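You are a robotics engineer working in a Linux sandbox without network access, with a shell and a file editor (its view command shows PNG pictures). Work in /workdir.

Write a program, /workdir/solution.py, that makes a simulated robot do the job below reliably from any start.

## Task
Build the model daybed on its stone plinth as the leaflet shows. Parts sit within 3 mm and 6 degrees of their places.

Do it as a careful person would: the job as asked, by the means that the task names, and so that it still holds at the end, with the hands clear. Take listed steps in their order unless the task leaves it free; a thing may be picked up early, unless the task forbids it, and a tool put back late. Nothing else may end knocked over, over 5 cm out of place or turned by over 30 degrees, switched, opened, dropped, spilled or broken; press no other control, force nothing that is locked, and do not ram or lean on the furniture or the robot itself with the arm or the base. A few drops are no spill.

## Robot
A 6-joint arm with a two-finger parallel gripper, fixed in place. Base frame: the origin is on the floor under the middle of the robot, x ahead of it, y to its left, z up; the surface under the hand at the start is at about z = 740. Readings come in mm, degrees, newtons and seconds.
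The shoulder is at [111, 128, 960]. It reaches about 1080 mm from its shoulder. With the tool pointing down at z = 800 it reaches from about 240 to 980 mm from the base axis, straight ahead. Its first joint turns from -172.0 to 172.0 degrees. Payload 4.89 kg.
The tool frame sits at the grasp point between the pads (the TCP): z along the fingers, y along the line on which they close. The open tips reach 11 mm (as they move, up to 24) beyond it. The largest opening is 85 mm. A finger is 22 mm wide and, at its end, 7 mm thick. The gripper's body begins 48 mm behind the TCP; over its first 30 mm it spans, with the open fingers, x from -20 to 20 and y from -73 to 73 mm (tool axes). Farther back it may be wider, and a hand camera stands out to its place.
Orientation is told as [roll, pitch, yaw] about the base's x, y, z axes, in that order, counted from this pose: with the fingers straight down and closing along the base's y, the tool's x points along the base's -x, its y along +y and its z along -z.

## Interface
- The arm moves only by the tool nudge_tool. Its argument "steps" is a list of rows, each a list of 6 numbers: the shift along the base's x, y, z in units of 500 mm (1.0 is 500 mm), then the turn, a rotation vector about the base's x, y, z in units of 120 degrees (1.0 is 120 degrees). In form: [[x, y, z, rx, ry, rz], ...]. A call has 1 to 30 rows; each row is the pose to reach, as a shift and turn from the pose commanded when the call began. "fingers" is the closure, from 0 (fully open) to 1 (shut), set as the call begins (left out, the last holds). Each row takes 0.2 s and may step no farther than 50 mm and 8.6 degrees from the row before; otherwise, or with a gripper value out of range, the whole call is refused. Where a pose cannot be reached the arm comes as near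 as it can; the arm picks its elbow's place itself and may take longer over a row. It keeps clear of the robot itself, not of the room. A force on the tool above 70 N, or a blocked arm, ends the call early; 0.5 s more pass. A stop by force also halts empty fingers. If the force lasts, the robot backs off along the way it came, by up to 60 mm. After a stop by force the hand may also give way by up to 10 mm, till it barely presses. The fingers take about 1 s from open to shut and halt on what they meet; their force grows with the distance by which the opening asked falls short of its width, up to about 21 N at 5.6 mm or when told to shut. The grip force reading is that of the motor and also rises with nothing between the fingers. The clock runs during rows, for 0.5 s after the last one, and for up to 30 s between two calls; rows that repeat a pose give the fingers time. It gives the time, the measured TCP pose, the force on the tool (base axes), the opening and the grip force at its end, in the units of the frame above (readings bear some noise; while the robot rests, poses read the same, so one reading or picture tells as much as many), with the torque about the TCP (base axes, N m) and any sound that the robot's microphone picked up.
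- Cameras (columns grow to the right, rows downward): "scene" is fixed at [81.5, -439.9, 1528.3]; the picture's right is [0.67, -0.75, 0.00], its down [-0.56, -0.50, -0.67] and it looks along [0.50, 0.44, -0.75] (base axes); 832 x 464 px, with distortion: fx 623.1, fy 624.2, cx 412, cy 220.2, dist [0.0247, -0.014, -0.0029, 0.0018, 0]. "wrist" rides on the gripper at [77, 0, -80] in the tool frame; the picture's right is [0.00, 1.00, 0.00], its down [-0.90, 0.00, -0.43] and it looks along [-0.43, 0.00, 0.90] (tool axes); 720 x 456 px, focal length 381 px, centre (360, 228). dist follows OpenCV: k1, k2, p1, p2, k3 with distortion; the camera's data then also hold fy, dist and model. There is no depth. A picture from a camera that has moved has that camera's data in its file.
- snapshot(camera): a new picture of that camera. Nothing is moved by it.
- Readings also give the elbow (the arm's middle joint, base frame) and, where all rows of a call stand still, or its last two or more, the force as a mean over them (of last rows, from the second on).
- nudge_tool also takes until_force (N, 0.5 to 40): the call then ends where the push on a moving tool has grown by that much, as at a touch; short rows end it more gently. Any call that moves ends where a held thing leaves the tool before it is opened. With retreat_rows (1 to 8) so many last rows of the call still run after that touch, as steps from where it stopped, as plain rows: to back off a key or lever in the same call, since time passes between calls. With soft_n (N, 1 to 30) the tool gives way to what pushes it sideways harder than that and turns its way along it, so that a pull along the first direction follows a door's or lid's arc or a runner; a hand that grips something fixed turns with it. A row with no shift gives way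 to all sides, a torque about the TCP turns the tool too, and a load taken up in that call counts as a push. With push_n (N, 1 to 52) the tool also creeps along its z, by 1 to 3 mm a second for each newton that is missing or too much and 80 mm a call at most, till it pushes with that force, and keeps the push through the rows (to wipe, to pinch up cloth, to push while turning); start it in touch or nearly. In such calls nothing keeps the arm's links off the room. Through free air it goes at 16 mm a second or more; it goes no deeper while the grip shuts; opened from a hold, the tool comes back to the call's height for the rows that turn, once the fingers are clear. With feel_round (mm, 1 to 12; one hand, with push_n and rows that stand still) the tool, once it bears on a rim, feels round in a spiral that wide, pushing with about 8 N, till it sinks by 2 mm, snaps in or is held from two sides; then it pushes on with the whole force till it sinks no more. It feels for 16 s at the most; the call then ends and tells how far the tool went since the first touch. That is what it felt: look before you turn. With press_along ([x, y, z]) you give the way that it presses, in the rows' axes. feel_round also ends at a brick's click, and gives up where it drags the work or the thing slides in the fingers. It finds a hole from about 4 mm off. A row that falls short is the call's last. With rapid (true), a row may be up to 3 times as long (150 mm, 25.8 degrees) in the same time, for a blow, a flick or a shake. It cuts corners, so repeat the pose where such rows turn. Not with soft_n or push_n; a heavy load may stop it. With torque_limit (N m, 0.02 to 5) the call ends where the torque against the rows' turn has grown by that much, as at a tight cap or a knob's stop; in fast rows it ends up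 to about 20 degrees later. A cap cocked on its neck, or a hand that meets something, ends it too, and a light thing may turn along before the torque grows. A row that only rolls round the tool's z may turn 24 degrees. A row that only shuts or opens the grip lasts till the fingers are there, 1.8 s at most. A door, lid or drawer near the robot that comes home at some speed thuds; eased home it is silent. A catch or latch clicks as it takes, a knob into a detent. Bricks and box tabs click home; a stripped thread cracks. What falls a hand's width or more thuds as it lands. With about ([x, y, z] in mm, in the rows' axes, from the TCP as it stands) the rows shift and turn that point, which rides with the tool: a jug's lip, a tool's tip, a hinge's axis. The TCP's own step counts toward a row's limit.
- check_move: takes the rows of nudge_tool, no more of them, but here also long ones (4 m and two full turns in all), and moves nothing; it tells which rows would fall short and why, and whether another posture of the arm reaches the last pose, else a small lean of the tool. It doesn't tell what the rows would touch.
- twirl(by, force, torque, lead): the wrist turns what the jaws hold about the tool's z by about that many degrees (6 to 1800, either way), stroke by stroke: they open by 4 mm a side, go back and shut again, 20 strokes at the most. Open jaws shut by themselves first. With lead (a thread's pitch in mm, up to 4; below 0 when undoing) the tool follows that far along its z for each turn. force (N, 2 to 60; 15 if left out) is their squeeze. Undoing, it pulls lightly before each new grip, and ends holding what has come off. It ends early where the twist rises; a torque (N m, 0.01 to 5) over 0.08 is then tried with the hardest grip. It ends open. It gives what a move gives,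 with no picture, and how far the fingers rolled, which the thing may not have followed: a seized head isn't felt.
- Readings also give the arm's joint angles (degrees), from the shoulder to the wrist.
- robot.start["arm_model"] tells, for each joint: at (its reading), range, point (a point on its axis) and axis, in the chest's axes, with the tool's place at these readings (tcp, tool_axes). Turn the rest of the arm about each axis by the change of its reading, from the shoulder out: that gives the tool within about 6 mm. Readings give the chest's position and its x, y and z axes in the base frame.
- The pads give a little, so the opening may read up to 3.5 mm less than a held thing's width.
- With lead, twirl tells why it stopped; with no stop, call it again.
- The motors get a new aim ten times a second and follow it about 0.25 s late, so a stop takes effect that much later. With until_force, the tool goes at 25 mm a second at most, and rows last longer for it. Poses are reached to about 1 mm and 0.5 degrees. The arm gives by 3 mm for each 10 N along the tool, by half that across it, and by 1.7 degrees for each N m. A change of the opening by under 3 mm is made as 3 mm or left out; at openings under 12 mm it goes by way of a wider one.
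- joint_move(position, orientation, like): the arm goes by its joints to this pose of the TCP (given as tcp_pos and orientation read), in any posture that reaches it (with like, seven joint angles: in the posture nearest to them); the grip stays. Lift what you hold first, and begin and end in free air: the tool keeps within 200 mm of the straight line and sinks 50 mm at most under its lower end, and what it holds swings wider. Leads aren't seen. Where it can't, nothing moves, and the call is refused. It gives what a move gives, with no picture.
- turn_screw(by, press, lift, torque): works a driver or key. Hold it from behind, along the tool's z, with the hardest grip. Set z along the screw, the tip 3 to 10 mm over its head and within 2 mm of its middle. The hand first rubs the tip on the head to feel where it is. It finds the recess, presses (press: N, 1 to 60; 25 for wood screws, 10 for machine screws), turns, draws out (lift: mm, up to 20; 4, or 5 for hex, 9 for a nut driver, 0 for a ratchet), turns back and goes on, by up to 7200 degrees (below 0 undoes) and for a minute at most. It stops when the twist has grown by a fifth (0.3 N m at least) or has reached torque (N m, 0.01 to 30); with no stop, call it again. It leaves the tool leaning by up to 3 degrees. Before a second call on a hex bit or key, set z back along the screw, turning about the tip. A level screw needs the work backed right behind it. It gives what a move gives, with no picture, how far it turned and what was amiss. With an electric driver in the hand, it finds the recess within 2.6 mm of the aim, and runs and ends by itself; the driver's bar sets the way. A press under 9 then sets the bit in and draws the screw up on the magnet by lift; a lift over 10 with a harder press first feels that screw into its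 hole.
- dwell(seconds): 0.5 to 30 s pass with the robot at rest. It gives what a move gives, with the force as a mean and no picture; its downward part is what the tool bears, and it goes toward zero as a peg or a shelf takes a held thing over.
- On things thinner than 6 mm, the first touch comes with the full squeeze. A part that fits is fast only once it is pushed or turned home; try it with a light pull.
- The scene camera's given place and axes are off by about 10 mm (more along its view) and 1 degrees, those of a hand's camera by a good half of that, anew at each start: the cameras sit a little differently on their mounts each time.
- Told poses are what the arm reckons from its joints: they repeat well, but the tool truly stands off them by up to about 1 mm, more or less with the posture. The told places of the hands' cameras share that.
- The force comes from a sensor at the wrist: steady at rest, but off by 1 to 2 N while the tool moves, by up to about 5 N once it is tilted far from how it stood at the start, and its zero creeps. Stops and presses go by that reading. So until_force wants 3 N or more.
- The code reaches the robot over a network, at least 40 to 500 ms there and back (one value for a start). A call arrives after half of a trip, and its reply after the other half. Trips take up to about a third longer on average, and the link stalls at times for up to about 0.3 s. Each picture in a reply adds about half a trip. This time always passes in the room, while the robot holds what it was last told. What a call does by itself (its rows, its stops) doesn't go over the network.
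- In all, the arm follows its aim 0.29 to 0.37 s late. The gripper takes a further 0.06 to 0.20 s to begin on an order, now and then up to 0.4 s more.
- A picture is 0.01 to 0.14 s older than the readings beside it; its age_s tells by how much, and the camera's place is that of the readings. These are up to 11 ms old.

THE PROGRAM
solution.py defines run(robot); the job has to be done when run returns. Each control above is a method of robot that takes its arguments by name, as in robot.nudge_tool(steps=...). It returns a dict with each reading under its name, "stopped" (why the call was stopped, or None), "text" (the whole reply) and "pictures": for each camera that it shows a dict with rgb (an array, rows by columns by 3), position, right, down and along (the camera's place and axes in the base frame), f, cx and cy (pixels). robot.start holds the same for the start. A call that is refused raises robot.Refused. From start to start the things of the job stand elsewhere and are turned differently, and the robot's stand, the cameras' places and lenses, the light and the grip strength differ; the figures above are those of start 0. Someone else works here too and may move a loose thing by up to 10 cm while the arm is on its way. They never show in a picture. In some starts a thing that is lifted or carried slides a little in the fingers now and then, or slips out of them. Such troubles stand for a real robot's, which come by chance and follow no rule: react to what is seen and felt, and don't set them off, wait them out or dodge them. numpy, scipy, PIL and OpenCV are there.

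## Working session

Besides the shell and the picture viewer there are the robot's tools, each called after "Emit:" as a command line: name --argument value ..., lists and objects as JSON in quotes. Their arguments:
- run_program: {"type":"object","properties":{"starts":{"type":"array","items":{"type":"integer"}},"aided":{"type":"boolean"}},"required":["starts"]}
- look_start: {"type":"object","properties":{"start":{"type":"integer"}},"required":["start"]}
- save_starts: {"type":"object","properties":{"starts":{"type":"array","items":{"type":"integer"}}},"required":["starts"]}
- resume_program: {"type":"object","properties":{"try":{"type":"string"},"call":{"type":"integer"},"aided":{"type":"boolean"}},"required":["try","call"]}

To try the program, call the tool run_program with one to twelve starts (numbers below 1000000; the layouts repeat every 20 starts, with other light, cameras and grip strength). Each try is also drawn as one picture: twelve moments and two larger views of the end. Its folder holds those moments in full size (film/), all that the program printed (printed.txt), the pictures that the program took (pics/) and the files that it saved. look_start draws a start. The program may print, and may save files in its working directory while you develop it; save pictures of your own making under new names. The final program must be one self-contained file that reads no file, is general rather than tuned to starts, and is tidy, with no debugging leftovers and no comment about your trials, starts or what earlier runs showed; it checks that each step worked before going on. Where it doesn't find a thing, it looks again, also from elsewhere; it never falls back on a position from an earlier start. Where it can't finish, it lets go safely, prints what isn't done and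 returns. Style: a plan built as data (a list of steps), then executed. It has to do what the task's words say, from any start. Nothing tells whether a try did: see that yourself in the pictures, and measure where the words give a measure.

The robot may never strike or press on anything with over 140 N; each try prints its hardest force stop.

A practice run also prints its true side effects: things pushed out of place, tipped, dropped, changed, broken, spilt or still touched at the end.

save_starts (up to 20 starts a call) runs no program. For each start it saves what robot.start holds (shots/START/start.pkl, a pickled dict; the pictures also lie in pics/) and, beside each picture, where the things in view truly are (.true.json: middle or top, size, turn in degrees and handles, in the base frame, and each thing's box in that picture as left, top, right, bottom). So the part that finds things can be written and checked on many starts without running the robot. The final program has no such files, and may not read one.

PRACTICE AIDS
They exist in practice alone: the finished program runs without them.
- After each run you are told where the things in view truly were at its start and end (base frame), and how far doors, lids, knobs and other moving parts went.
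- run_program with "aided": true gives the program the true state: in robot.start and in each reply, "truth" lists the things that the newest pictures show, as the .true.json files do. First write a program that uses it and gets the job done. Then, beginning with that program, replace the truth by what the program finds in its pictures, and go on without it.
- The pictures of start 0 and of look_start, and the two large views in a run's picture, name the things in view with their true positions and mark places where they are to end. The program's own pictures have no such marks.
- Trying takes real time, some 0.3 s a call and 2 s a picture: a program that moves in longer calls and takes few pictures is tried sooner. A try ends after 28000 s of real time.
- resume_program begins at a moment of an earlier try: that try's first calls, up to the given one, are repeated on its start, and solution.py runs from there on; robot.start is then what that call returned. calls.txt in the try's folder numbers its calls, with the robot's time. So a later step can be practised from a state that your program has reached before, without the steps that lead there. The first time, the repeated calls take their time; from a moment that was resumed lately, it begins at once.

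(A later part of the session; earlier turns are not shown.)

```bash
cd /workdir && cat src/f_find.py src/g_room.py
```

```text
# ---------------------------------------------------------------- finding things

# Grades of a pose's likeness, and of what edges alone tell of a part on the model.
SURE, LIKELY, FAINT = 0.7, 0.45, 0.25
TRACED, HINTED = 0.48, 0.32
rating = operator.itemgetter(1)


class Grid:
    """Square cells over a patch of the table."""

    def __init__(self, low, high, cell):
        self.low, self.cell = np.array(low[:2], float), cell
        self.shape = tuple(np.ceil((np.array(high[:2]) - self.low) / cell).astype(int)[::-1] + 1)

    def cells(self, points):
        """Rows and columns of points; those outside go to the border."""
        return tuple(np.clip((points[..., i] - self.low[i]) / self.cell + 0.5, 0, self.shape[1 - i] - 1)
                     .astype(np.intp) for i in (1, 0))

    def points(self, rows, columns, z=TABLE):
        return np.stack(np.broadcast_arrays(self.low[0] + columns * self.cell,
                                            self.low[1] + rows * self.cell, z), axis=-1)

    def warp(self, view, image, z):
        """What a view shows at each cell, were it at this height."""
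        T = inverse(view.place)
        K = np.array([[view.f, 0, view.centre[0]], [0, view.f, view.centre[1]], [0, 0, 1]])
        H = K @ np.c_[T[:3, :2] * self.cell, carry(T, np.r_[self.low, z])]
        return cv2.warpPerspective(image, H, self.shape[::-1], flags=cv2.INTER_LINEAR | cv2.WARP_INVERSE_MAP)

    def relief(self, solids):
        """The height of the solids' tops in each cell."""
        heights = np.full(self.shape, TABLE, np.float32)
        for solid, T in solids:
            for piece in solid.pieces:
                corners = carry(T, piece.corners)
                (r0, r1), (c0, c1) = self.cells(np.array([corners.min(0), corners.max(0)]))
                normals = piece.normals @ T[:3, :3].T
                offsets = piece.offsets + normals @ T[:3, 3] + 0.4 * self.cell * np.hypot(*normals[:, :2].T)
                up = np.where(np.abs(normals[:, 2]) < 1e-4, 1e-4, normals[:, 2])
                z = (offsets - self.points(*np.mgrid[r0:r1 + 1, c0:c1 + 1], 0) @ normals.T) / up
                top = np.minimum(z[..., up > 0].min(-1), corners[:, 2].max())
                patch = heights[r0:r1 + 1, c0:c1 + 1]
                np.maximum(patch, np.where(top >= z[..., up < 0].max(-1), top, TABLE), out=patch)
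        return heights


def around(centre, radius, cell):
    return Grid(centre[:2] - radius, centre[:2] + radius, cell)


def disc(radius):
    """A round kernel; the radius is in cells."""
    n = int(radius)
    return (np.hypot(*np.mgrid[-n:n + 1, -n:n + 1]) <= radius + 0.3).astype(np.uint8)


class Relief:
    """The heights of what stands on a patch of the table."""

    def __init__(self, grid, solids):
        self.grid, self.layers = grid, {0: grid.relief(solids)}

    def layer(self, margin):
        if margin not in self.layers:
            self.layers[margin] = cv2.dilate(self.layers[0], disc(margin / self.grid.cell))
        return self.layers[margin]

    def over(self, points, margin):
        """How high points are over all that stands within a margin of them."""
        return points[..., 2] - self.layer(margin)[self.grid.cells(points)]

    def headroom(self, poses, points, margin):
        """The least such height, for a body of points at each of some poses."""
        poses = np.asarray(poses, np.float32)
        return self.over(points @ poses[:, :3, :3].transpose(0, 2, 1) + poses[:, None, :3, 3], margin).min(1)

    def tightness(self, T, points):
        """The cost of bringing a body straight down to a pose; infinite if it would touch."""
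        world = carry(T, points)
        return next((cost for margin, cost in ((6, 0), (3, 0.4), (1.2, 1.2))
                     if self.over(world, margin).min() > 1.0), np.inf)


def spot_plinth(view):
    """The pose of the largest patch of stone in a view, and whether it has the plinth's size."""
    grid = Grid((-200, -900), (1000, 700), 2.5)
    stone = grid.warp(view, view.colours[..., 2] * view.free, TABLE + 14) > 0.5
    stone = cv2.morphologyEx(stone.astype(np.uint8), cv2.MORPH_OPEN, np.ones((5, 5), np.uint8))
    count, labels, stats, _ = cv2.connectedComponentsWithStats(stone)
    found = []
    for label in range(1, count):
        points = grid.points(*np.nonzero(labels == label))[:, :2].astype(np.float32)
        (x, y), size, angle = cv2.minAreaRect(points)
        share = stats[label, cv2.CC_STAT_AREA] * grid.cell ** 2 / (260 * 140)
        if share > 0.15 and max(size) < 310 and min(size) < 190 and 250 < np.hypot(x, y) < 950:
            whole = abs(max(size) - 262) < 22 and abs(min(size) - 142) < 18
            found.append((share, pose((x, y, TABLE), turn(Z, angle + 90 * (size[1] > size[0]))), whole))
    return max(found, key=lambda f: f[0])[1:] if found else (None, False)


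def by_veins(plinth, views):
    """The plinth's pose, turned so that x points to its more veined half."""
    grid, veins = Grid((-50, -55), (50, 55), 1.0), 0.0
    points = carry(plinth, grid.points(*np.indices(grid.shape), 16)).reshape(-1, 3)
    for view in views:
        uv = view.project(points)[0]
        shade = np.log(ndimage.map_coordinates(view.smooth[..., 0], uv.T[::-1], order=1) + 5).reshape(grid.shape)
        shown = ndimage.minimum_filter(view.shows(uv).reshape(grid.shape), 15)
        veins = veins + shown * (ndimage.gaussian_filter(shade, 1) - ndimage.gaussian_filter(shade, 3))
    behind, ahead = (half.mean() for half in np.array_split(np.abs(veins), 2, axis=1))
    if DEBUG: print('veins', round(ahead / behind, 2))  #DBG
    return plinth @ pose(R=turn(Z, 180 * (behind > ahead)))


class Hull:
    """Where a set of views shows red or yellow that no known thing accounts for."""

    def __init__(self, views, known):
        self.views = views
        self.images = [np.dstack([v.colours[..., :2], v.free]) * v.free[..., None] for v in views]
        for solid, T in known:
            self.explain(solid, T)

    def explain(self, solid, T):
        for view, image in zip(self.views, self.images):
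            view.blot(image, solid.pieces, T, 2)

    def slice(self, grid, z, fewest=2):
        """Red and yellow at a height: near 1 where all views agree."""
        total = sum(grid.warp(view, image, z) for view, image in zip(self.views, self.images))
        return (total[..., :2] / np.maximum(total[..., 2:], fewest - 0.1)) ** 3


def outline_kernels(solid, R, cell):
    """For each colour, a kernel that answers to the solid's outline as seen from above."""
    grid = around(np.zeros(2), cell * np.ceil((solid.radius + 10) / cell), cell / 2)
    T = resting(solid, R, (0, 0))
    channels = CHANNEL[solid.colours]
    masks = {c: grid.relief([(Solid([p for p, k in zip(solid.pieces, channels) if k == c]), T)]) > TABLE + 1
             for c in set(channels)}
    whole = np.any(list(masks.values()), axis=0).astype(np.uint8)
    ring = cv2.dilate(whole, disc(7 / grid.cell)) - cv2.dilate(whole, disc(1.5 / grid.cell))
    return {c: np.float32(mask / whole.sum() - 0.7 * ring / ring.sum()) for c, mask in masks.items()}


def guesses(kind, hull, grid, allowed):
    """Rough poses of a kind's parts, the likeliest first, grouped by the place that they account for."""
    solid, peaks = kind.solid, []
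    for R in kind.rests:
        z = TABLE + min(0.7 * np.ptp(solid.corners @ R[2]), 30)
        colours = np.maximum(hull.slice(grid, z), hull.slice(grid, z + 9)) * allowed[..., None]
        kernels = outline_kernels(solid, R, grid.cell)
        size = len(next(iter(kernels.values())))
        reach = np.hypot(*np.ptp(solid.corners @ R[:2].T, axis=0)) / 2
        yaws = np.linspace(0, 180, int(np.pi * reach / 5) + 1, endpoint=False)
        best, best_yaw = np.zeros(grid.shape, np.float32), np.zeros(grid.shape)
        for yaw in yaws:
            M = cv2.getRotationMatrix2D((size // 2,) * 2, -yaw, 1)
            score = 0
            for channel, kernel in kernels.items():
                kernel = cv2.blur(cv2.warpAffine(kernel, M, (size, size)), (2, 2))[::2, ::2] * 4
                score = score + cv2.filter2D(colours[..., channel], -1, kernel, borderType=cv2.BORDER_CONSTANT)
            best_yaw[score > best] = yaw
            best = np.maximum(best, score)
        for row, column in np.argwhere((best > 0.25) & (best >= cv2.dilate(best, disc(4)))):
            peaks.append((best[row, column], grid.points(row, column), best_yaw[row, column], R))
    groups = []
    for score, place, yaw, R in sorted(peaks, key=lambda peak: -peak[0]):
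        group = next((g for g in groups if np.linalg.norm(g[1] - place) < 18), None)
        if group is None:
            groups.append(group := (score, place, []))
        for T in (resting(solid, turn(Z, yaw + flip) @ R, place) for flip in (0, 180)):
            if score > 0.6 * group[0] and not any(same_pose(kind, T, other, 14, 12) for other in group[2]):
                group[2].append(T)
    return [poses for _, _, poses in groups]


def same_pose(kind, A, B, distance, angle):
    middle = pose(kind.solid.middle)
    return any(np.all(np.less(apart(A @ middle, twin @ middle), (distance, angle))) for twin in kind.twins(B))


def best_views(solid, T, views, count=5):
    """Views that show a solid well, from directions as different as may be."""
    points = carry(T, solid.corners)
    middle = carry(T, solid.middle)
    rated = []
    for view in views:
        sight = view.place[:3, 3] - middle
        shown = view.shows(view.project(points)[0]).mean()
        if shown > 0.3:
            rated.append((shown ** 2 / np.linalg.norm(sight), unit(sight), view))
    chosen = []
    while rated and len(chosen) < count:
        chosen.append(max(rated, key=lambda r: r[0] * min([0.6] + [np.linalg.norm(r[1] - c[1]) for c in chosen])))
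        rated = [r for r in rated if r is not chosen[-1]]
    return [view for _, _, view in chosen]


def near_by(solid, T, solids, reach=50):
    """Those of the solids that come near one."""
    points = carry(T, solid.skin(10.0))
    return [(other, place) for other, place in solids
            if other.distance(carry(inverse(place), points)).min() < reach]


@functools.cache
def filling(solid):
    """Points spread through a solid."""
    points = np.mgrid[tuple(map(slice, solid.low + 1.5, solid.high, [3] * 3))].reshape(3, -1).T
    points = points[solid.distance(points) < 0]
    return points[np.random.default_rng(0).permutation(len(points))[:400]]


def overlap(solid, T, solids):
    """The share of a solid that would be inside others."""
    points = carry(T, filling(solid))
    return sum((other.distance(carry(inverse(place), points)) < -1).mean() for other, place in solids)


def oddness(solid, T, solids):
    """What counts against a pose: that it is sunk in the table or in other things, or hangs in the air."""
    points = carry(T, solid.skin(4.0))
    over_table = points[:, 2].min() - TABLE
    gap = min([over_table] + [other.distance(carry(inverse(place), points)).min() for other, place in solids])
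    return 0.4 * ramp(-over_table, 2.5, 8) + 0.4 * ramp(overlap(solid, T, solids), 0.15, 0.3) + 0.15 * ramp(gap, 3, 8)


def tumbles(kind, T, solids):
    """Poses in which a part lies on what is under it, about where a pose has it, rolled round its length.

    Upholstery looks the same upside down, so it is only rolled as far as its side.
    """
    solid, place = kind.solid, carry(T, kind.solid.middle)
    relief = Relief(around(place, solid.radius + 10, 2.0), solids)
    lying = turn(Y, 90 * solid.lengthwise[2])
    rolls = range(0, 360, 20) if solid.colours[0] == WOOD else range(-80, 81, 20)
    for flipped, roll in itertools.product(kind.flips(T), rolls):
        lain = resting(solid, turn(Z, bearing(flipped[:3, :3] @ solid.lengthwise)) @ turn(X, roll) @ lying, place)
        yield shifted(lain, -np.percentile(relief.over(carry(lain, solid.skin(4.0)), 0), 2) * Z)


def pin_down(kind, poses, views, solids, thorough=False):
    """The best of some rough poses after fitting, and its likeness. Its tilt is kept if that will do."""
    solid = kind.solid
    views, others = best_views(solid, poses[0], views), near_by(solid, poses[0], solids)
    if len(views) < 2:
        return poses[0], 0.0

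    def rated(T, prior, reaches):
        T = fit(alone(solid), T, views, prior, reaches, others)
        doubt = 0.04 * (prior is FREE) + kind.soft * np.interp(slope(T[:3, 2]), (0, 3, 40, 90), (0, 0.1, 0.12, 0.3))
        return T, likeness(alone(solid), T, views, others) - doubt - oddness(solid, T, others)

    def likeliest(starts):
        return sorted((rated(T, UNTILTED, COARSE) for T in starts), key=rating, reverse=True)

    kept = likeliest(poses)
    tried = [rated(kept[0][0], UNTILTED, (2, 2)), rated(poses[0], FREE, FINE)]
    if tried[0][1] > 0.12:
        tried += [rated(T, FREE, (8, 6) + FINE) for T, _ in kept[:3]]
    best, middle = max(tried, key=rating), pose(solid.middle)
    if thorough and 0.05 < best[1] < SURE:
        kept = likeliest([T @ pose(by * solid.lengthwise) for T, _ in kept[:4] for by in both(9)]
                         + list(tumbles(kind, best[0], others)))
        best = max(best, rated(kept[0][0], UNTILTED, FINE), *(rated(T, FREE, (8, 6) + FINE) for T, _ in kept[:6]),
                   key=rating)
        for axis, angle in itertools.product(np.eye(3), both(22)):
            if FAINT < best[1] < SURE:
                T = best[0] @ middle @ pose(R=turn(axis, angle)) @ inverse(middle)
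                best = max(best, rated(T, FREE, COARSE + FINE), key=rating)
    if solid.radius > 90 and FAINT < best[1] < 0.9:
        best = max(best, *(rated(best[0] @ pose(by * solid.lengthwise), UNTILTED, (6,) + FINE)
                           for by in mirrored(8, 16, 24)), key=rating)
    return best


def search(kind, count, hull, grid, allowed, solids):
    """Up to so many parts of a kind, as poses with their likeness."""
    found, groups = [], guesses(kind, hull, grid, allowed)[:count + 3]
    clear = 0.55 if kind.soft else SURE
    for poses in groups:
        found.append(pin_down(kind, poses, hull.views, solids))
        if DEBUG: print('   ', kind.name, len(poses), carry(found[-1][0], kind.solid.middle).round(), round(slope(found[-1][0][:3, 2])), round(found[-1][1], 2))  #DBG
        if sum(score > SURE for _, score in found) >= count:
            break
    for index in sorted(range(len(found)), key=lambda i: -found[i][1])[:count + 1]:
        if found[index][1] < clear and sum(score > clear for _, score in found) < count:
            found[index] = pin_down(kind, [found[index][0], *groups[index]], hull.views, solids, True)
            if DEBUG: print('     thorough', carry(found[index][0], kind.solid.middle).round(), round(slope(found[index][0][:3, 2])), round(found[index][1], 2))  #DBG
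    chosen = []
    for T, score in sorted(found, key=rating, reverse=True):
        taken = [(kind.solid, other) for other, _ in chosen] + [s for s in solids if s[0].colours[0] != PLAIN]
        if score > LIKELY and overlap(kind.solid, T, taken) < 0.2:
            chosen.append((T, score))
    return chosen[:count]


def stray_edges(views, known, grid, heights):
    """By direction, height and cell: how clearly (0 to 255) the views show an edge that is no known thing's."""
    fine = Grid(grid.low, grid.low + (np.array(grid.shape[::-1]) - 1) * grid.cell, grid.cell / 2)
    field = np.zeros((8, len(heights), *grid.shape), np.float32)
    for view in views:
        free, edges = view.free.astype(np.float32), group_edges(known, np.eye(4), view, (), 0.0)
        for uv, normal in zip(edges.uv, edges.normal) if edges else ():
            run = 2 * np.array([-normal[1], normal[0]])
            cv2.line(free, *(np.round(8 * (uv + s * run)).astype(int) for s in (-1, 1)), 0, 3, shift=3)
        for level, z in enumerate(heights):
            image = fine.warp(view, view.smooth, z)
            gx, gy = (cv2.Sobel(image, -1, *order, scale=0.25) for order in ((1, 0), (0, 1)))
            cosine, sine, power = ((a * b).sum(2) for a, b in ((gx - gy, gx + gy), (2 * gx, gy), (gx, gx)))
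            power += (gy * gy).sum(2) + 1e-3
            clear = ramp(np.sqrt(power) / (np.linalg.norm(image, axis=2) + 40), 0.04, 0.14) * fine.warp(view, free, z)
            for k in range(8):
                along_it = ramp(-(cosine * np.cos(k * np.pi / 4) + sine * np.sin(k * np.pi / 4)) / power, 0.65, 0.9)
                field[k, level] += cv2.dilate(np.float32(clear * along_it), np.ones((2, 2)))[::2, ::2]
    return (field * 255 / len(views)).astype(np.uint8)


def upper_edges(solid, R, count=48):
    """Points, told from its middle, and directions of those edges of a solid so turned that show from above."""
    points, tangents, rounded, _ = solid.edge_samples()
    shown = sum(~solid.hits(points, (1000 * Z + 250 * heading(a)) @ R).any(0) for a in range(45, 360, 90))
    upper = (shown >= 3) & (np.abs(tangents @ R[2]) < 0.7)
    index = np.flatnonzero(upper & ~rounded if (upper & ~rounded).sum() > count / 2 else upper)
    index = index[np.linspace(0, len(index) - 1, count).astype(int)]
    return (points[index] - solid.middle) @ R.T, tangents[index] @ R.T


def comb(kind, views, known, plinth):
    """The likeliest pose of a part that has fallen on the model, where only its edges tell, and its likeness."""
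    solid, corners, cells = kind.solid, carry(plinth, PLINTH.corners), np.array([4.0, 2.0, 2.0])
    margin = np.ceil(np.array([20, solid.radius, solid.radius]) / cells).astype(int)
    grid = Grid(corners.min(0) - solid.radius - 10, corners.max(0) + solid.radius + 10, cells[1])
    top = max(carry(T, other.corners)[:, 2].max() for other, T in known)
    heights = np.arange(TABLE, top + 45, cells[0])
    field, peaks = stray_edges(views, known, grid, heights), []
    for rest, tip in itertools.product(kind.rests, mirrored(0, 14, 28) if kind.soft else mirrored(0, 10)):
        R = turn(Y, tip) @ rest
        points, tangents = upper_edges(solid, R)
        for yaw in np.linspace(0, 360, int(np.pi * solid.radius / 2), endpoint=False):
            S = turn(Z, yaw)
            firsts = margin + np.clip(np.round((points @ S.T)[:, ::-1] / cells).astype(int), -margin, margin)
            score = np.zeros(field.shape[1:] - 2 * margin, np.uint16)
            for k, first in zip(np.round(bearing(S @ tangents.T) / 22.5).astype(int) % 8, firsts):
                score += field[k][tuple(map(slice, first, first + score.shape))]
            level, row, column = np.unravel_index(score.argmax(), score.shape) + margin
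            T = pose(grid.points(row, column, heights[level]), S @ R) @ pose(-solid.middle)
            peaks.append((score.max() / len(points) / 255, T))
    tried = []
    for score, T in sorted(peaks, key=lambda peak: -peak[0]):
        if len(tried) < 12 and not any(same_pose(kind, T, other, 5, 6) for other, _, _ in tried):
            fitted = fit(alone(solid), T, views, FREE, (5, 4) + FINE, known)
            score = (score + likeness(alone(solid), fitted, views, known)) / 2 - oddness(solid, fitted, known)
            tried.append((T, fitted, score))
            if DEBUG: print('     comb', round(score, 2), carry(T, solid.middle).round(), round(bearing(T[:3, 0])), round(slope(T[:3, 2])), round(tried[-1][2], 2))  #DBG
    return max(tried, key=lambda row: row[2])[1:]


def locate_bench(views, centre):
    """The bench's pose, by a rail that stands in its holder; None if no holders bear one out."""
    hull, grid = Hull(views, []), around(centre, 520, 3.0)
    everywhere, group = np.ones(grid.shape, bool), [(solid, np.eye(4)) for solid in HOLDERS]
    best = 0.35, None
    for name, places in RACKED.items():
        kind = KINDS[name]
        for T, _ in search(replace(kind, rests=kind.rests[:1]), kind.count + 1, hull, grid, everywhere, []):
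            for place, flip in itertools.product(places, (0, 180)):
                bench = pose((*T[:2, 3], TABLE + place[2, 3]), turn(Z, bearing(T[:3, 0]) + flip)) @ inverse(place)
                if (centre - bench[:3, 3]) @ bench[:3, 1] < -100:
                    bench = fit(group, bench, views, SLIDING, (5,) + FINE)
                    best = max(best, (likeness(group, bench, views), bench), key=lambda pair: pair[0])
                    if DEBUG: print('bench', name, bench[:3, 3].round(), round(likeness(group, bench, views), 2))  #DBG
        if best[0] > SURE:
            break
    return best[1]


def find_leaflets(views, bench):
    """The leaflets at the back of the bench, by their pale lower edges."""
    corners = carry(bench, BENCH)
    grid = Grid(corners.min(0) - 200, corners.max(0) + 200, 3.0)
    seen = sum(grid.warp(v, np.dstack([v.colours[..., 3] * v.free, v.free]), TABLE + 2) for v in views)
    pale = (seen[..., 0] + 0.05) / (seen[..., 1] + 0.1)
    edge, side = np.linspace(-204, 204, 24), np.linspace(6, 60, 8)
    inner, outer = (np.array([(x, -5 * s, 0) for x in edge]
                             + [(k * (210 + 6 * s), y, 0) for k in (-1, 1) for y in side]) for s in (-1, 1))
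    found = []
    for xs in (np.arange(-200, 200, 4), np.arange(600, 850, 4)):
        places = carry(bench, np.array([(x, y, 0) for x in xs for y in np.arange(-20, 120, 4)]))
        rated = []
        for yaw in range(-20, 21, 2):
            R = bench[:3, :3] @ turn(Z, yaw)
            score = (pale[grid.cells(places[:, None] + inner @ R.T)]
                     - pale[grid.cells(places[:, None] + outer @ R.T)]).mean(1)
            rated.append((score.max(), pose(places[score.argmax()], R)))
        score, T = max(rated, key=lambda pair: pair[0])
        if DEBUG: print('leaflet', round(score, 2), carry(inverse(bench), T[:3, 3]).round(), round(bearing((inverse(bench) @ T)[:3, 0])))  #DBG
        if score > 0.12:
            found.append((LEAFLET, T))
    return found


DEBUG = False  #DBG
# ---------------------------------------------------------------- the room

@dataclass(eq=False)
class Thing:
    """A part of the kit, where it is believed to be, and the step that has built it in."""
    kind: Kind
    pose: np.ndarray
    built: object = None

    @property
    def placed(self):
        return self.kind.solid, self.pose

    @property
    def middle(self):
        return carry(self.pose, self.kind.solid.middle)


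class Room:
    """What is known of the bench and all that stands on it."""

    def __init__(self, plinth):
        self.plinth, self.bench = plinth, None
        self.holders, self.clutter, self.things = [], [], []

    def solids(self, *without):
        return ([(PLINTH, self.plinth)] * (self.plinth is not None) + self.holders + self.clutter
                + [thing.placed for thing in self.things if thing not in without])

    def loose(self, kind=None):
        return [thing for thing in self.things if not thing.built and kind in (None, thing.kind)]

    def missing(self, kind):
        return kind.count - sum(thing.kind is kind for thing in self.things)

    def open_steps(self, plan):
        return [step for step in plan if not any(thing.built is step for thing in self.things)]

    def seat_of(self, step):
        """Where a step's part belongs; for one that goes into the seat frame, by where that has come to lie."""
        frames = [t for t in self.things if t.built and t.built is not step and t.kind.solid is FRAME and step.depth]
        return (frames[0].pose @ inverse(frames[0].built.seat) if frames else self.plinth) @ step.seat

    def in_place(self, step, T, tolerance=2.0):
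        seat = step.kind.nearest(self.seat_of(step), T)
        return same_pose(step.kind, T, seat, tolerance, 8) and abs(step_between(seat, T)[5]) < np.radians(2 * tolerance)

    def settled(self, kind, T):
        """A pose that all but stands in a holder or rests on the table, brought to that height."""
        for place in RACKED.get(kind.name, ()):
            if same_pose(kind, T, self.bench @ place, 6, 3):
                return pose((*T[:2, 3], TABLE + place[2, 3]), turn(Z, bearing(T[:3, 0])))
        gap = carry(T, kind.solid.corners)[:, 2].min() - TABLE
        return shifted(T, -gap * Z) if gap < 1.6 and np.abs(T[2, :3]).max() > 0.999 else T

    def on_plinth(self, thing):
        return bool(near_by(*thing.placed, [(PLINTH_SPACE, self.plinth)], 3))

    def least_likeness(self, thing):
        """Less will do for a soft part, and on the model, where a part is seen against its own colour."""
        return FAINT if thing.kind.soft or self.on_plinth(thing) else LIKELY

    def move_model(self, plinth):
        for thing in self.things:
            if thing.built:
                thing.pose = plinth @ inverse(self.plinth) @ thing.pose
        self.plinth = plinth

    def chart(self, *without):
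        return Relief(Grid((-300, -1200), (1300, 900), 4.0), self.solids(*without))

    def close_up(self, point, *without):
        return Relief(around(point, 270, 1.0), self.solids(*without))

    def on_bench(self, points):
        local = carry(inverse(self.bench), points)
        return ((local >= BENCH.min(0)) & (local <= BENCH.max(0)))[..., :2].all(-1)

    def free_places(self, thing, R, count=4):
        """Poses of a thing so turned, in each heading that fits, on a few roomy spots of the table within reach."""
        solid, chart = thing.kind.solid, self.chart(thing)
        points = chart.grid.points(*np.indices(chart.grid.shape))
        clearance = ndimage.distance_transform_edt((chart.layer(0) < TABLE + 1) & self.on_bench(points))
        spots = points[::3, ::3][clearance[::3, ::3] > 5]
        reach = np.hypot(spots[:, 0], spots[:, 1])
        poses = [resting(solid, turn(Z, yaw) @ R, (0, 0)) for yaw in range(0, 360, 30)]
        room = np.array([clearance[chart.grid.cells(spots[:, None] + carry(T, solid.skin(20.0)))].min(1)
                         for T in poses]) * chart.grid.cell
        merit = room.clip(0, 70).mean(0) - np.abs(reach - 620) / 12 - np.linalg.norm(spots - thing.middle, axis=1) / 60
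        merit[(reach < 380) | (reach > 880) | (room.max(0) < 20)] = -np.inf
        places = []
        for _ in range(count):
            if np.isfinite(merit).any():
                best = merit.argmax()
                places += [shifted(T, spots[best] * (1, 1, 0)) for T, gap in zip(poses, room[:, best]) if gap > 12]
                merit[np.linalg.norm(spots - spots[best], axis=1) < 70] = -np.inf
        return places


def route(arm, chart, goal, body, hub):
    """Poses that take a body up, across and down to the goal, as clear of everything as may be."""
    start, best = arm.aim, (np.inf, None)

    def raised(T, height, inward):
        return shifted(T, max(height - T[2, 3], 0) * Z + inward * unit((hub - T[:3, 3]) * (1, 1, 0)))

    def rise(T, via):
        """Straight up for the first bit, so that the hand is free before it moves aside."""
        return [T, shifted(T, min(via[2, 3] - T[2, 3], 30) * Z), via]

    low = min(start[2, 3], goal[2, 3])
    options = itertools.product(low + np.array([0, 40, 80, 130, 190, 260, 340]), *[(0, 70, 160)] * 2)
    for height, out, back in sorted(options, key=lambda o: o[0] + o[1] + o[2]):
        cost = (height - low + out + back) / 100
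        if cost >= best[0]:
            break
        up, down = rise(start, raised(start, height, out)), rise(goal, raised(goal, height, back))[::-1]
        if not arm.kin.reaches(np.array(up[1:] + down), chart, 0).all():
            continue
        up, down = ([T for a, b in zip(leg, leg[1:]) if apart(a, b)[0] > 1 for T in straight(a, b)]
                    for leg in (up, down))
        first, last = raised(start, height, out), raised(goal, height, back)
        path = up + up[-1:] + arm.swing(first, last) + [last] * bool(down) + down
        poses = np.array(path)
        if arm.kin.reaches(poses, chart, 0).all():
            cost += 0.6 * (chart.headroom(poses, body, 16) < 16).sum()
            if cost < best[0] and chart.headroom(poses, body, 0).min() > 2:
                best = cost, path
    return best[1]
```

```bash
cd /workdir && cat src/h_grip.py src/i_plan.py src/j_eyes.py
```

```text
# ---------------------------------------------------------------- choosing a grip

HOVER = 60.0
STEEPEST = 62.0


@dataclass(eq=False)
class Grip:
    """The tool's pose in the frame of the part that it holds. In an `edgy` grip the part may swing round."""
    tool: np.ndarray
    width: float
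    cost: float
    edgy: bool = False

    def holds(self, gap):
        return gap > 4 if self.edgy else abs(gap + 0.5 - self.width) < 3


@dataclass
class Move:
    """A thing, the grip to take it by and the pose to leave it in; it is let go `drop` above that."""
    cost: float
    thing: Thing
    grip: Grip
    goal: np.ndarray
    take_gap: float
    leave_gap: float
    drop: float


@functools.cache
def grips_of(kind, rough):
    """The grips, rough or not, in which the pads get a fair hold of a part."""
    solid, grips = kind.solid, []
    centre = solid.skin(3.0).mean(0)
    for pinch in [pinch for pinch in kind.pinches if pinch.rough == rough]:
        axes = turn(X, pinch.roll).T
        closing, (other, up) = axes[pinch.axis], np.delete(axes, pinch.axis, axis=0)
        width = np.ptp(pinch.faces)
        pads = np.array([(x, y, tip_reach(width) - z) for y in both(width / 2 - 1.3)
                         for x in np.arange(-10, 11, 2.0) for z in np.arange(0.5, 30)])
        fingers = Solid(finger_pieces(round(width + 3))).skin(2.5)
        for lean, side in itertools.product(range(-180, 180, 10), (0, 180)):
            R = turn(closing, lean) @ np.array([np.cross(up, closing), closing, -up]).T @ turn(Z, side)
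            for spot, height in itertools.product(pinch.spots, pinch.heights):
                tool = pose(np.mean(pinch.faces) * closing + spot * other + height * up - tip_reach(width) * R[:, 2], R)
                touching = solid.distance(carry(tool, pads)) < 0
                area = touching.reshape(2, -1).sum(1).min()
                if area >= 7 and solid.distance(carry(tool, fingers)).min() > 0.8:
                    lever = np.linalg.norm(np.cross(carry(tool, pads[touching]).mean(0) - centre, closing))
                    facing = 0.004 * spot * (other @ R[:, 0])
                    grips.append(Grip(tool, width, pinch.cost + 12 / area + lever / 100 - facing))
    return grips


def edgy_grips(thing, relief):
    """Grips on whatever edges a part offers as it lies, where friction will hold them."""
    solid, grips = thing.kind.solid, []
    points = carry(thing.pose, np.vstack([solid.skin(2.0), solid.edge_samples()[0]]))
    yaws = bearing(thing.pose[:3, :3] @ solid.lengthwise) + np.arange(0, 360, 45 if solid.radius < 45 else 90)
    for yaw, lean, roll in itertools.product(yaws, mirrored(0, 20, 40), mirrored(0, 10, 20, 35)):
        R = upright(np.zeros(3), yaw, lean)[:3, :3] @ turn(X, roll)
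        local = points @ R
        for x in np.arange(local[:, 0].min(), local[:, 0].max(), 9):
            strip = local[np.abs(local[:, 0] - x) < 11]
            for tip in strip[:, 2].min() + np.arange(4, min(np.ptp(strip[:, 2]) + 4, 36), 1.5):
                held = strip[strip[:, 2] < tip]
                low, high = held[:, 1].min(), held[:, 1].max()
                tips = np.array([(x + dx, y, tip) for dx in both(11) for y in (low - 7, low, high, high + 7)])
                if relief.over(tips @ R.T, 0).min() < 1 or high - low > 76:
                    break
                inner = held[(held[:, 2] < tip - 1.5) & (np.abs(held[:, 0] - x) < 9.5)]
                a, b = (inner[np.abs(inner[:, 1] - side) < 0.4][:, ::2] for side in (low, high))
                if len(a) and len(b) and high - low > 5:
                    askew = np.degrees(np.arctan2(np.linalg.norm(a[:, None] - b, axis=2).min(), high - low))
                    tool = pose(R @ (x, (low + high) / 2, tip - tip_reach(high - low)), R)
                    bite = tip - max(a[:, 1].min(), b[:, 1].min())
                    cost = askew / 15 + abs(x - local[:, 0].mean()) / 30 + 2 / bite
                    grips += [Grip(inverse(thing.pose) @ tool, high - low, cost, True)] * int(askew < 28)
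    return grips


def way_out(tool):
    """The way nearest to straight up in which the open jaws can leave a part; also for a stack of poses."""
    closing = tool[..., :3, 1]
    return unit(Z - closing * closing[..., 2:])


def reach_cost(kin, chart, tools, fine=False):
    """The cost of having the tool at these poses and over them; infinite where the arm can't.

    Upright tools with level jaws cost least. For `fine` work the camera has to look down from above.
    """
    tilt = np.degrees(np.arccos(np.clip(-tools[:, 2, 2], -1, 1)))
    allowed = (tilt < 36) & (tools[:, 2, 0] > -0.35) if fine else tilt < STEEPEST
    for rise in (0, HOVER + 15):
        lifted = tools.copy()
        lifted[:, :3, 3] += rise * way_out(tools)
        allowed &= kin.reaches(lifted, chart)
    q = kin.solve(lifted)[0]
    cost = ((tilt / 35) ** 2 + tilt / 50 + np.abs(tools[:, 2, 1])
            + ramp(-q[:, 2], -35, -12) + 0.4 * ramp(np.abs(q[:, 5]), 120, 169))
    return np.where(allowed, cost, np.inf)


def jaw_room(relief, solid, T, grip, spares):
    """The cheapest opening at which the hand can come down on a part or leave it: (cost, opening)."""
    tool = T @ grip.tool
    way = way_out(tool)
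    passed = [shifted(tool, rise * way) for rise in ((0,) if way[2] > 0.995 else (0, 12, 30, HOVER))]
    shut = relief.tightness(tool, hand_skin(round(grip.width)))
    best = np.inf, None
    for spare, cost in spares:
        gap = min(round(grip.width + spare), 85)
        if shut + cost < best[0]:
            cost += max(shut, *(relief.tightness(P, hand_skin(gap)) for P in passed))
            hand = carry(grip.tool, hand_skin(gap, 4.0))
            hand = hand[np.linalg.norm(hand - solid.middle, axis=1) < solid.radius + 45]
            if cost < best[0] and all(solid.distance(hand + rise * way @ T[:3, :3]).min() > 0.8
                                      for rise in (0, 6, 14, 26, 40)):
                best = cost, gap
    return best


TAKING, LEAVING = ((18, 0), (12, 0.15), (7, 0.5)), ((12, 0), (6, 0.2))


def plan_move(kin, room, thing, goals, drops=(0,), without=(), limit=np.inf, rough=None):
    """The best way to bring a thing to one of some poses, or None. Things in `without` count as gone.

    If it need not be done finely, the `rough` grips that may be used as well are given.
    """
    solid, grips = thing.kind.solid, grips_of(thing.kind, False) + (rough or [])
    tools, chart = np.array([grip.tool for grip in grips]), room.chart(thing, *without)
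    costs = reach_cost(kin, chart, thing.pose @ tools) + [grip.cost for grip in grips]
    usable = np.flatnonzero(np.isfinite(costs))
    if not len(usable) or not len(goals):
        return None
    costs = costs[usable, None] + np.array([reach_cost(kin, chart, goal @ tools[usable], rough is None)
                                            for goal in goals]).T

    @functools.cache
    def relief(x, y):
        return room.close_up(np.array([x, y]), thing, *without)

    @functools.cache
    def taking(grip):
        return jaw_room(relief(*thing.middle[:2]), solid, thing.pose, grip, TAKING)

    best = None
    for index in np.argsort(costs, axis=None):
        row, column = np.unravel_index(index, costs.shape)
        grip, goal = grips[usable[row]], goals[column]
        if costs[row, column] >= limit:
            break
        take_cost, take_gap = taking(grip)
        for drop in drops:
            cost = costs[row, column] + take_cost + 0.4 * drop
            if cost < limit:
                there = relief(*np.round(carry(goal, solid.middle)[:2], -1))
                leave_cost, leave_gap = jaw_room(there, solid, shifted(goal, drop * Z), grip, LEAVING)
                if cost + leave_cost < limit:
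                    limit = cost + leave_cost
                    best = Move(limit, thing, grip, goal, take_gap, leave_gap, drop)
    return best


def plan_parking(kin, room, thing, without=()):
    """A way to put a thing on a perch or a free spot, if may be so that it can be got further from there."""
    kind = thing.kind
    step = thing.built or next(step for step in room.open_steps(PLAN) if step.kind is kind)
    seats, gone = kind.twins(room.seat_of(step)), [thing, *without, *filter(room.on_plinth, room.loose())]
    others = [solid for solid in room.solids(thing, *without) if solid[0] not in HOLDERS]
    drops, rough = (0, 5, 10, 15) if kind.perches else (0,), grips_of(kind, True)
    better = [T for T, rest in (room.bench @ np.array(perch) for perch in kind.perches)
              if not near_by(kind.solid, T, others, 10)
              and plan_move(kin, room, Thing(kind, rest), seats, step.drops, gone)]
    move, fallback = plan_move(kin, room, thing, better, drops, without, rough=rough), None
    if move:
        return move
    for R in kind.parks:
        stage = goals = room.free_places(thing, R)
        while move := plan_move(kin, room, thing, goals, drops, without, rough=rough):
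            parked, fallback = Thing(kind, move.goal), fallback or move
            if (plan_move(kin, room, parked, seats, step.drops, gone)
                    or plan_move(kin, room, parked, better, drops, gone, rough=rough)):
                return move
            goals = [T for T in goals if apart(T, move.goal)[1] > 1]
        better += stage
    return fallback


def plan_rescue(kin, room, thing, without=()):
    """A way to take a thing anyhow and lay it on a free spot, tipped so that it falls toward its best side."""
    kind, R = thing.kind, thing.pose[:3, :3]
    grips = grips_of(kind, True) + edgy_grips(thing, room.close_up(thing.middle, thing, *without))
    best = max((kind.parks[0][2] * (s, s, 1) for s in (-1, 1)), key=lambda up: up @ R[2])
    axis = unit(np.cross(best, R[2]) + 0.02 * kind.solid.lengthwise)
    wrong = np.degrees(np.arccos(np.clip(best @ R[2], -1, 1)))
    for angle in sorted({min(wrong, most) for most in (100, 58, 35, 0)}, reverse=True):
        goals = room.free_places(thing, R @ turn(axis, angle), 3)
        if move := plan_move(kin, room, thing, goals, (0, 5, 10), without, rough=grips):
            return move
    return None


def plan_shove(kin, room, thing):
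    """Tool poses between which the open finger tips push a flat thing sideways into the clear."""
    solid, relief, chart = thing.kind.solid, room.close_up(thing.middle, thing), room.chart(thing)
    hand, best = hand_skin(70), (np.inf, None)
    if solid.high[2] > 16 or slope(thing.pose[:3, 2]) > 5:
        return None
    for side, lean, camera, length in itertools.product((-1, 1), (0, 15, 25, 35, 45), (0, 180), (20, 30, 45)):
        way = unit(side * thing.pose[:3, 1] * (1, 1, 0))
        R = turn(np.cross(Z, way), lean) @ turn(Z, bearing(way) + camera) @ DOWN
        points = hand @ R.T
        points[:, 2] += (height := 2.5 - points[:, 2].min())
        front = (points[points[:, 2] < solid.high[2]] @ way).max()
        start = pose(thing.middle * (1, 1, 0) + (TABLE + height) * Z - (solid.high[1] + front + 3) * way, R)
        swept = [shifted(start, way * (length + 3) * t) for t in (0, 0.5, 1)]
        there = shifted(thing.pose, length * way)
        cost = (reach_cost(kin, chart, np.array(swept)).max() + max(relief.tightness(T, hand) for T in swept)
                + relief.tightness(shifted(there, 2 * Z), solid.skin(4.0)))
        if cost < np.inf:
            cost += min(grip.cost + jaw_room(relief, solid, there, grip, TAKING)[0]
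                        for grip in grips_of(thing.kind, False) if grip.tool[2, 2] < -0.999)
            if cost - length / 200 < best[0]:
                best = cost - length / 200, (swept[0], swept[-1], there)
    return best[1]


# ---------------------------------------------------------------- the plan

@dataclass(eq=False)
class Step:
    """One part to put in. Its place is in the plinth's frame, with y toward the daybed's back.

    It slides in over its last `depth` mm. Where the fingers can't follow it all the way, it is let
    go from one of the heights in `drops` and then pressed home. A `firm` part has no play. It counts
    as in if it comes to bear less than `slack` above its place. A pad is `tucked` in end first, and
    may then be slid `aside` along y till it meets the frame.
    """
    name: str
    place: tuple
    yaw: float = 0.0
    depth: float = 0.0
    drops: tuple = (0.0,)
    firm: bool = False
    slack: float = 4.5
    tucked: bool = False
    aside: float = 0.0

    @property
    def kind(self):
        return KINDS[self.name]

    @property
    def seat(self):
        return pose(self.place, turn(Z, self.yaw))


# The aprons are set outward on their pins, so that they clear one another's shoulders.
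PLAN = [
    *(Step('leg', (x, y, 6), depth=10, firm=True) for x, y in PINS),
    *(Step('short apron', (x, 0, 34), yaw=90, depth=21, firm=True) for x in both(PIN_X + 0.4)),
    *(Step('long apron', (0, y, 34), depth=17, firm=True, slack=2.5) for y in both(PIN_Y + 0.6)),
    Step('seat frame', (0, 0, 56), depth=11, firm=True, slack=2.5),
    Step('yellow pad', (0, -19.3, 64), depth=4, slack=1.5, tucked=True, aside=-2.0),
    Step('red pad', (0, 18.6, 64), depth=12, drops=(5.8,), slack=1.5, tucked=True),
    *(Step('bolster', (x, 0, 76), yaw=90, slack=9) for x in both(86)),
    Step('low table', (0, 0, 76), yaw=90, slack=9),
    *(Step('cushion', (x, 0, 76), slack=9) for x in both(50)),
    Step('backrest', (0, 47, 58), depth=10, firm=True, slack=6),
    *(Step('armrest', (x, -5, 58), yaw=90, depth=10, drops=(0, 5.5), firm=True, slack=3) for x in both(106)),
]

# Looks at the plinth that calibrate the camera: turn from its bearing, elevation, distance.
CALIBRATION = [(-100, 65, 270), (-60, 85, 250), (0, 50, 290), (20, 88, 240), (90, 60, 270), (120, 85, 250)]
# Sets of close looks at a point, used in turn: turn from its bearing, elevation.
CLOSE_LOOKS = [((-70, 76), (0, 86), (70, 76), (0, 58)), ((-100, 70), (-35, 60), (35, 86), (95, 66)),
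               ((-60, 62), (-20, 86), (40, 60), (110, 76))]
# Places on the bench to look at in a survey, with the elevation to look from.
SURVEY = ([(x, -370, 85) for x in range(-330, 331, 165)] + [(x, -220, 85) for x in range(330, -331, -165)]
          + [(-330, 60, 75)] + [(x, -70, 85) for x in range(-330, 331, 165)] + [(330, 60, 75)])


# ---------------------------------------------------------------- doing the job

TRIES = 16
UNSEEN = Solid([box((-300, 1300), (-1200, 900), (TABLE, TABLE + 70), colour=PLAIN)]), np.eye(4)


class Moved(Trouble):
    """Something near a point, perhaps a built part that is now suspect, is not where it was believed to be."""

    def __init__(self, text, point, suspect=None):
        super().__init__(text)
        self.point, self.suspect = point, suspect


class Eyes:
    """Takes the hand to where it can see, and keeps the room up to date."""

    def __init__(self, arm):
        self.arm, self.room, self.surveys = arm, Room(None), 0
        self.directions, self.hunches = itertools.cycle(CLOSE_LOOKS), []
        self.room.clutter = [UNSEEN]

    def travel(self, goal, opening=None, load=None):
        """Goes over to a pose. The load is a held thing and its pose in the tool frame."""
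        if not self.try_travel(goal, opening, load):
            raise Trouble('there is no clear way')

    def try_travel(self, goal, opening, load=None):
        arm, room = self.arm, self.room
        body = [hand_skin(round(gap), 6.0) for gap in (arm.gap, arm.gap if opening is None else opening)]
        if load:
            body.append(carry(load[1], load[0].kind.solid.skin(6.0)))
        chart, body = room.chart(*(load or ())[:1]), np.vstack(body).astype(np.float32)
        hub = 520 * heading(bearing((goal if room.plinth is None else room.plinth)[:3, 3]))
        path = route(arm, chart, goal, body, hub)
        if path is None:
            return False
        if not arm.follow(path + [goal], opening):
            log('  !travel', step_between(goal, arm.pose), arm.force, arm.reply['text'][:300])  #DBG
            raise Trouble('the arm was stopped on its way')
        arm.aim = arm.pose
        return True

    def look_at(self, point, distance, azimuth, elevation):
        """A view of a point, from about that direction; None if the hand can't get there."""
        arm, chart = self.arm, self.room.chart()
        outward = bearing(point)
        for farther, lower, swing in itertools.product((0, 50, 110), (0, 8, 16, 26), (0, 0.5, 1)):
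            T = aimed(point, distance + farther, azimuth + swing * wrapped(outward - azimuth), elevation - lower)
            if (arm.kin.reaches(T[None], chart)[0] and chart.headroom([T], hand_skin(85, 6.0), 16)[0] > 16
                    and self.try_travel(T, 85)):
                return arm.look()
        return None

    def look_round(self, point, distance, directions):
        views = [self.look_at(point, distance, bearing(point) + turned, elevation) for turned, elevation in directions]
        return [view for view in views if view]

    def spot_plinth_from(self, lookouts):
        """The plinth's rough pose, from the first of some lookouts that shows it whole."""
        for point in lookouts:
            for distance in (450, 380, 420):
                view = self.look_at(point, distance, bearing(point), 82)
                plinth, whole = spot_plinth(view) if view else (None, False)
                if plinth is None:
                    break
                point = plinth[:3, 3]
                if whole and distance != 450:
                    return plinth, view
        raise Trouble('the plinth is not to be seen')

    def find_plinth(self):
        """Finds the plinth where the scene camera is aimed, and calibrates the hand camera on it."""
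        scene = self.arm.robot.start['pictures']['scene']
        aim = scene['position'] + scene['along'] * (TABLE - scene['position'][2]) / scene['along'][2]
        aim = aim - 80 * heading(bearing(aim))
        plinth, view = self.spot_plinth_from([turn(Z, swing) @ aim for swing in (0, -20, 10, -40)])
        top = plinth[:3, 3] + 16 * Z
        views = [view] + [self.look_at(top, distance, bearing(top) + turned, elevation)
                          for turned, elevation, distance in CALIBRATION]
        views = [view for view in views if view]
        self.arm.camera.seat = np.eye(4)
        plinth, misfit = calibrate(self.arm.camera, views, plinth, (20, 14, 10, 8, 4, 3, 2, 2))
        log('plinth', plinth[:3, 3], bearing(plinth[:3, 0]), 'misfit', misfit, 'seat', self.arm.camera.seat[:3, 3])  #DBG
        if misfit > 0.6:
            raise Trouble('the pictures of the plinth disagree')
        self.room.plinth = by_veins(pose(plinth[:3, 3], turn(Z, bearing(plinth[:3, 0]))), views)

    def find_bench(self):
        """Finds the bench's holders by the rails that stand in them."""
        room, views = self.room, []
        centre = room.plinth[:3, 3]
        for swings, ahead in (((-40, 0, 30), 230), ((-75, -20, 15), 160)):
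            for swing in swings:
                azimuth = bearing(centre) + swing
                views.append(self.look_at(centre + ahead * heading(azimuth), 400, azimuth, 64))
            views = [view for view in views if view]
            room.bench = locate_bench(views, centre)
            if room.bench is not None:
                break
        else:
            raise Trouble('the holders are not to be seen')
        room.holders = [(solid, room.bench) for solid in HOLDERS]
        room.clutter = [UNSEEN, (WALLS, room.bench), (OTHER_KIT, room.bench), (LEAFLET, room.bench @ pose((0, 40, 0)))]

    def survey(self):
        """Looks over the whole bench for the loose parts, each time from other angles."""
        room = self.room
        turned, lower = ((0, 0), (35, 12), (-35, 12))[self.surveys % 3]
        self.surveys += 1
        azimuth = bearing(room.bench[:3, 1]) + turned
        views = [self.look_at(carry(room.bench, np.array([x, y, 0])), 380, azimuth, elevation - lower)
                 for x, y, elevation in SURVEY]
        views = [view for view in views if view]
        group = [(solid, np.eye(4)) for solid in HOLDERS]
        room.bench = fit(group, room.bench, views, SLIDING, FINE)
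        room.holders = [(solid, room.bench) for solid in HOLDERS]
        leaflets = find_leaflets(views, room.bench) or [c for c in room.clutter if c[0] is LEAFLET]
        room.clutter = [(WALLS, room.bench), (OTHER_KIT, room.bench), *leaflets]
        corners = carry(room.bench, BENCH)
        self.take_stock(views, Grid(corners.min(0), corners.max(0), 3.0))

    def look_again(self, point, suspect=None):
        """Looks closely round a point where things may not be as believed."""
        room = self.room
        point = np.array([*point[:2], min(around(point, 20, 4.0).relief(room.solids()).mean() + 10, TABLE + 80)])
        views = self.look_round(point, 300, next(self.directions))
        if np.linalg.norm(point - room.plinth[:3, 3]) < 170:
            self.sight_model(views)
        self.take_stock(views, around(point, 210, 3.0), suspect)

    def hunt(self, kind):
        """Looks farther afield while a part of a kind is missing. In the end a faint trace on the model will do."""
        room, self.hunches = self.room, []
        if room.missing(kind):
            self.look_again(room.plinth[:3, 3])
        if room.missing(kind):
            self.survey()
        hunches = [hunch for hunch in self.hunches if hunch[0].kind is kind]
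        if room.missing(kind) and hunches:
            room.things.append(max(hunches, key=rating)[0])

    def check(self, thing, views, tolerance):
        """Corrects by some views what is believed of a thing. It takes good grounds to count a built one as loose."""
        room, kind = self.room, thing.kind
        solids = near_by(*thing.placed, room.solids(thing))
        T, score = pin_down(kind, kind.flips(thing.pose), views, solids, thorough=not thing.built)
        log('  check', kind.name, thing.middle, step_between(thing.pose, T) * (1, 1, 1, 57, 57, 57), score)  #DBG
        if thing.built:
            seat = kind.nearest(room.seat_of(thing.built), thing.pose)
            seated = likeness(alone(kind.solid), seat, best_views(kind.solid, seat, views), solids)
            log('    seated', seated, step_between(seat, T) * (1, 1, 1, 57, 57, 57))  #DBG
            if room.in_place(thing.built, T, tolerance) and score > FAINT:
                thing.pose = T if score > SURE else thing.pose
                return
            if seated > max(score - 0.12, FAINT):
                return
            thing.built = None
        thing.pose = room.settled(kind, T)
        if score < room.least_likeness(thing):
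            room.things.remove(thing)

    def take_stock(self, views, grid, suspect=None):
        """Checks the movable things in a patch against views, the built ones last, and looks for missing ones."""
        room = self.room
        points = grid.points(*np.indices(grid.shape))
        built = [thing for thing in room.things if thing.built and (thing is suspect or not thing.built.depth)]
        for things in (room.loose(), built):
            count = len(room.things)
            for thing in things:
                inside = ((thing.middle > points[0, 0]) & (thing.middle < points[-1, -1]))[:2].all()
                if inside and len(best_views(*thing.placed, views)) >= 3:
                    self.check(thing, views, 2.0 if thing is suspect else 3.2)
            if things is not built or len(room.things) < count:
                self.find_missing(views, grid)
        log('  missing', [kind.name for kind in KINDS.values() if room.missing(kind)])  #DBG

    def find_missing(self, views, grid):
        """Searches a patch of the table by colour, and then the model by edges."""
        room = self.room
        hull = Hull(views, [thing.placed for thing in room.things] + [(OTHER_KIT, room.bench)])
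        allowed = grid.relief(room.clutter) < TABLE + 5
        for kind in filter(room.missing, KINDS.values()):
            for T, score in search(kind, room.missing(kind), hull, grid, allowed, room.solids()):
                room.things.append(Thing(kind, room.settled(kind, T)))
                hull.explain(kind.solid, T)
                log('  found', kind.name, room.things[-1].middle, round(bearing(T[:3, 0])), 'tilt', round(slope(T[:3, 2])), score)  #DBG
        views = best_views(PLINTH, room.plinth, views, 4)
        for kind in filter(room.missing, KINDS.values()) if len(views) > 2 else ():
            known = [(PLINTH, room.plinth)] + [thing.placed for thing in room.things if room.on_plinth(thing)]
            T, score = comb(kind, views, known, room.plinth)
            log('  combed', kind.name, carry(T, kind.solid.middle), round(bearing(T[:3, 0])), 'tilt', round(slope(T[:3, 2])), score)  #DBG
            if score > TRACED:
                room.things.append(Thing(kind, T))
            elif score > HINTED:
                self.hunches.append((Thing(kind, T), score))

    def sight_model(self, views, held=None, reaches=()):
        """Brings the plinth, with all that is built on it, to where the views show it."""
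        room = self.room
        firm = [thing for thing in room.things if thing.built and thing.built.firm]
        group = alone(PLINTH) + [(thing.kind.solid, inverse(room.plinth) @ thing.pose) for thing in firm]
        others = near_by(PLINTH, room.plinth, [t.placed for t in room.things if t not in firm and t is not held], 70)
        others += [held.placed] if held else []
        T, score = refit(group, [fit(group, room.plinth, views, SLIDING, reaches, others)], views, SLIDING, others)
        log('    model', step_between(room.plinth, T)[:3], apart(room.plinth, T)[1], score)  #DBG
        if score < 0.3:
            return False
        room.move_model(T)
        return True

    def find_model(self):
        """Finds the plinth anew, after it was moved."""
        room = self.room
        centre = room.plinth[:3, 3]
        views = self.look_round(centre, 380, ((-40, 80), (40, 80)))
        if not self.sight_model(views):
            plinth, _ = self.spot_plinth_from([centre, turn(Z, -15) @ centre])
            room.move_model(min((plinth, plinth @ pose(R=turn(Z, 180))), key=lambda T: apart(T, room.plinth)[1]))
            views = self.look_round(plinth[:3, 3], 300, ((-40, 80), (40, 80)))
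            if not self.sight_model(views, reaches=(20, 14, 10)):
                raise Trouble('the plinth is not to be seen')
```

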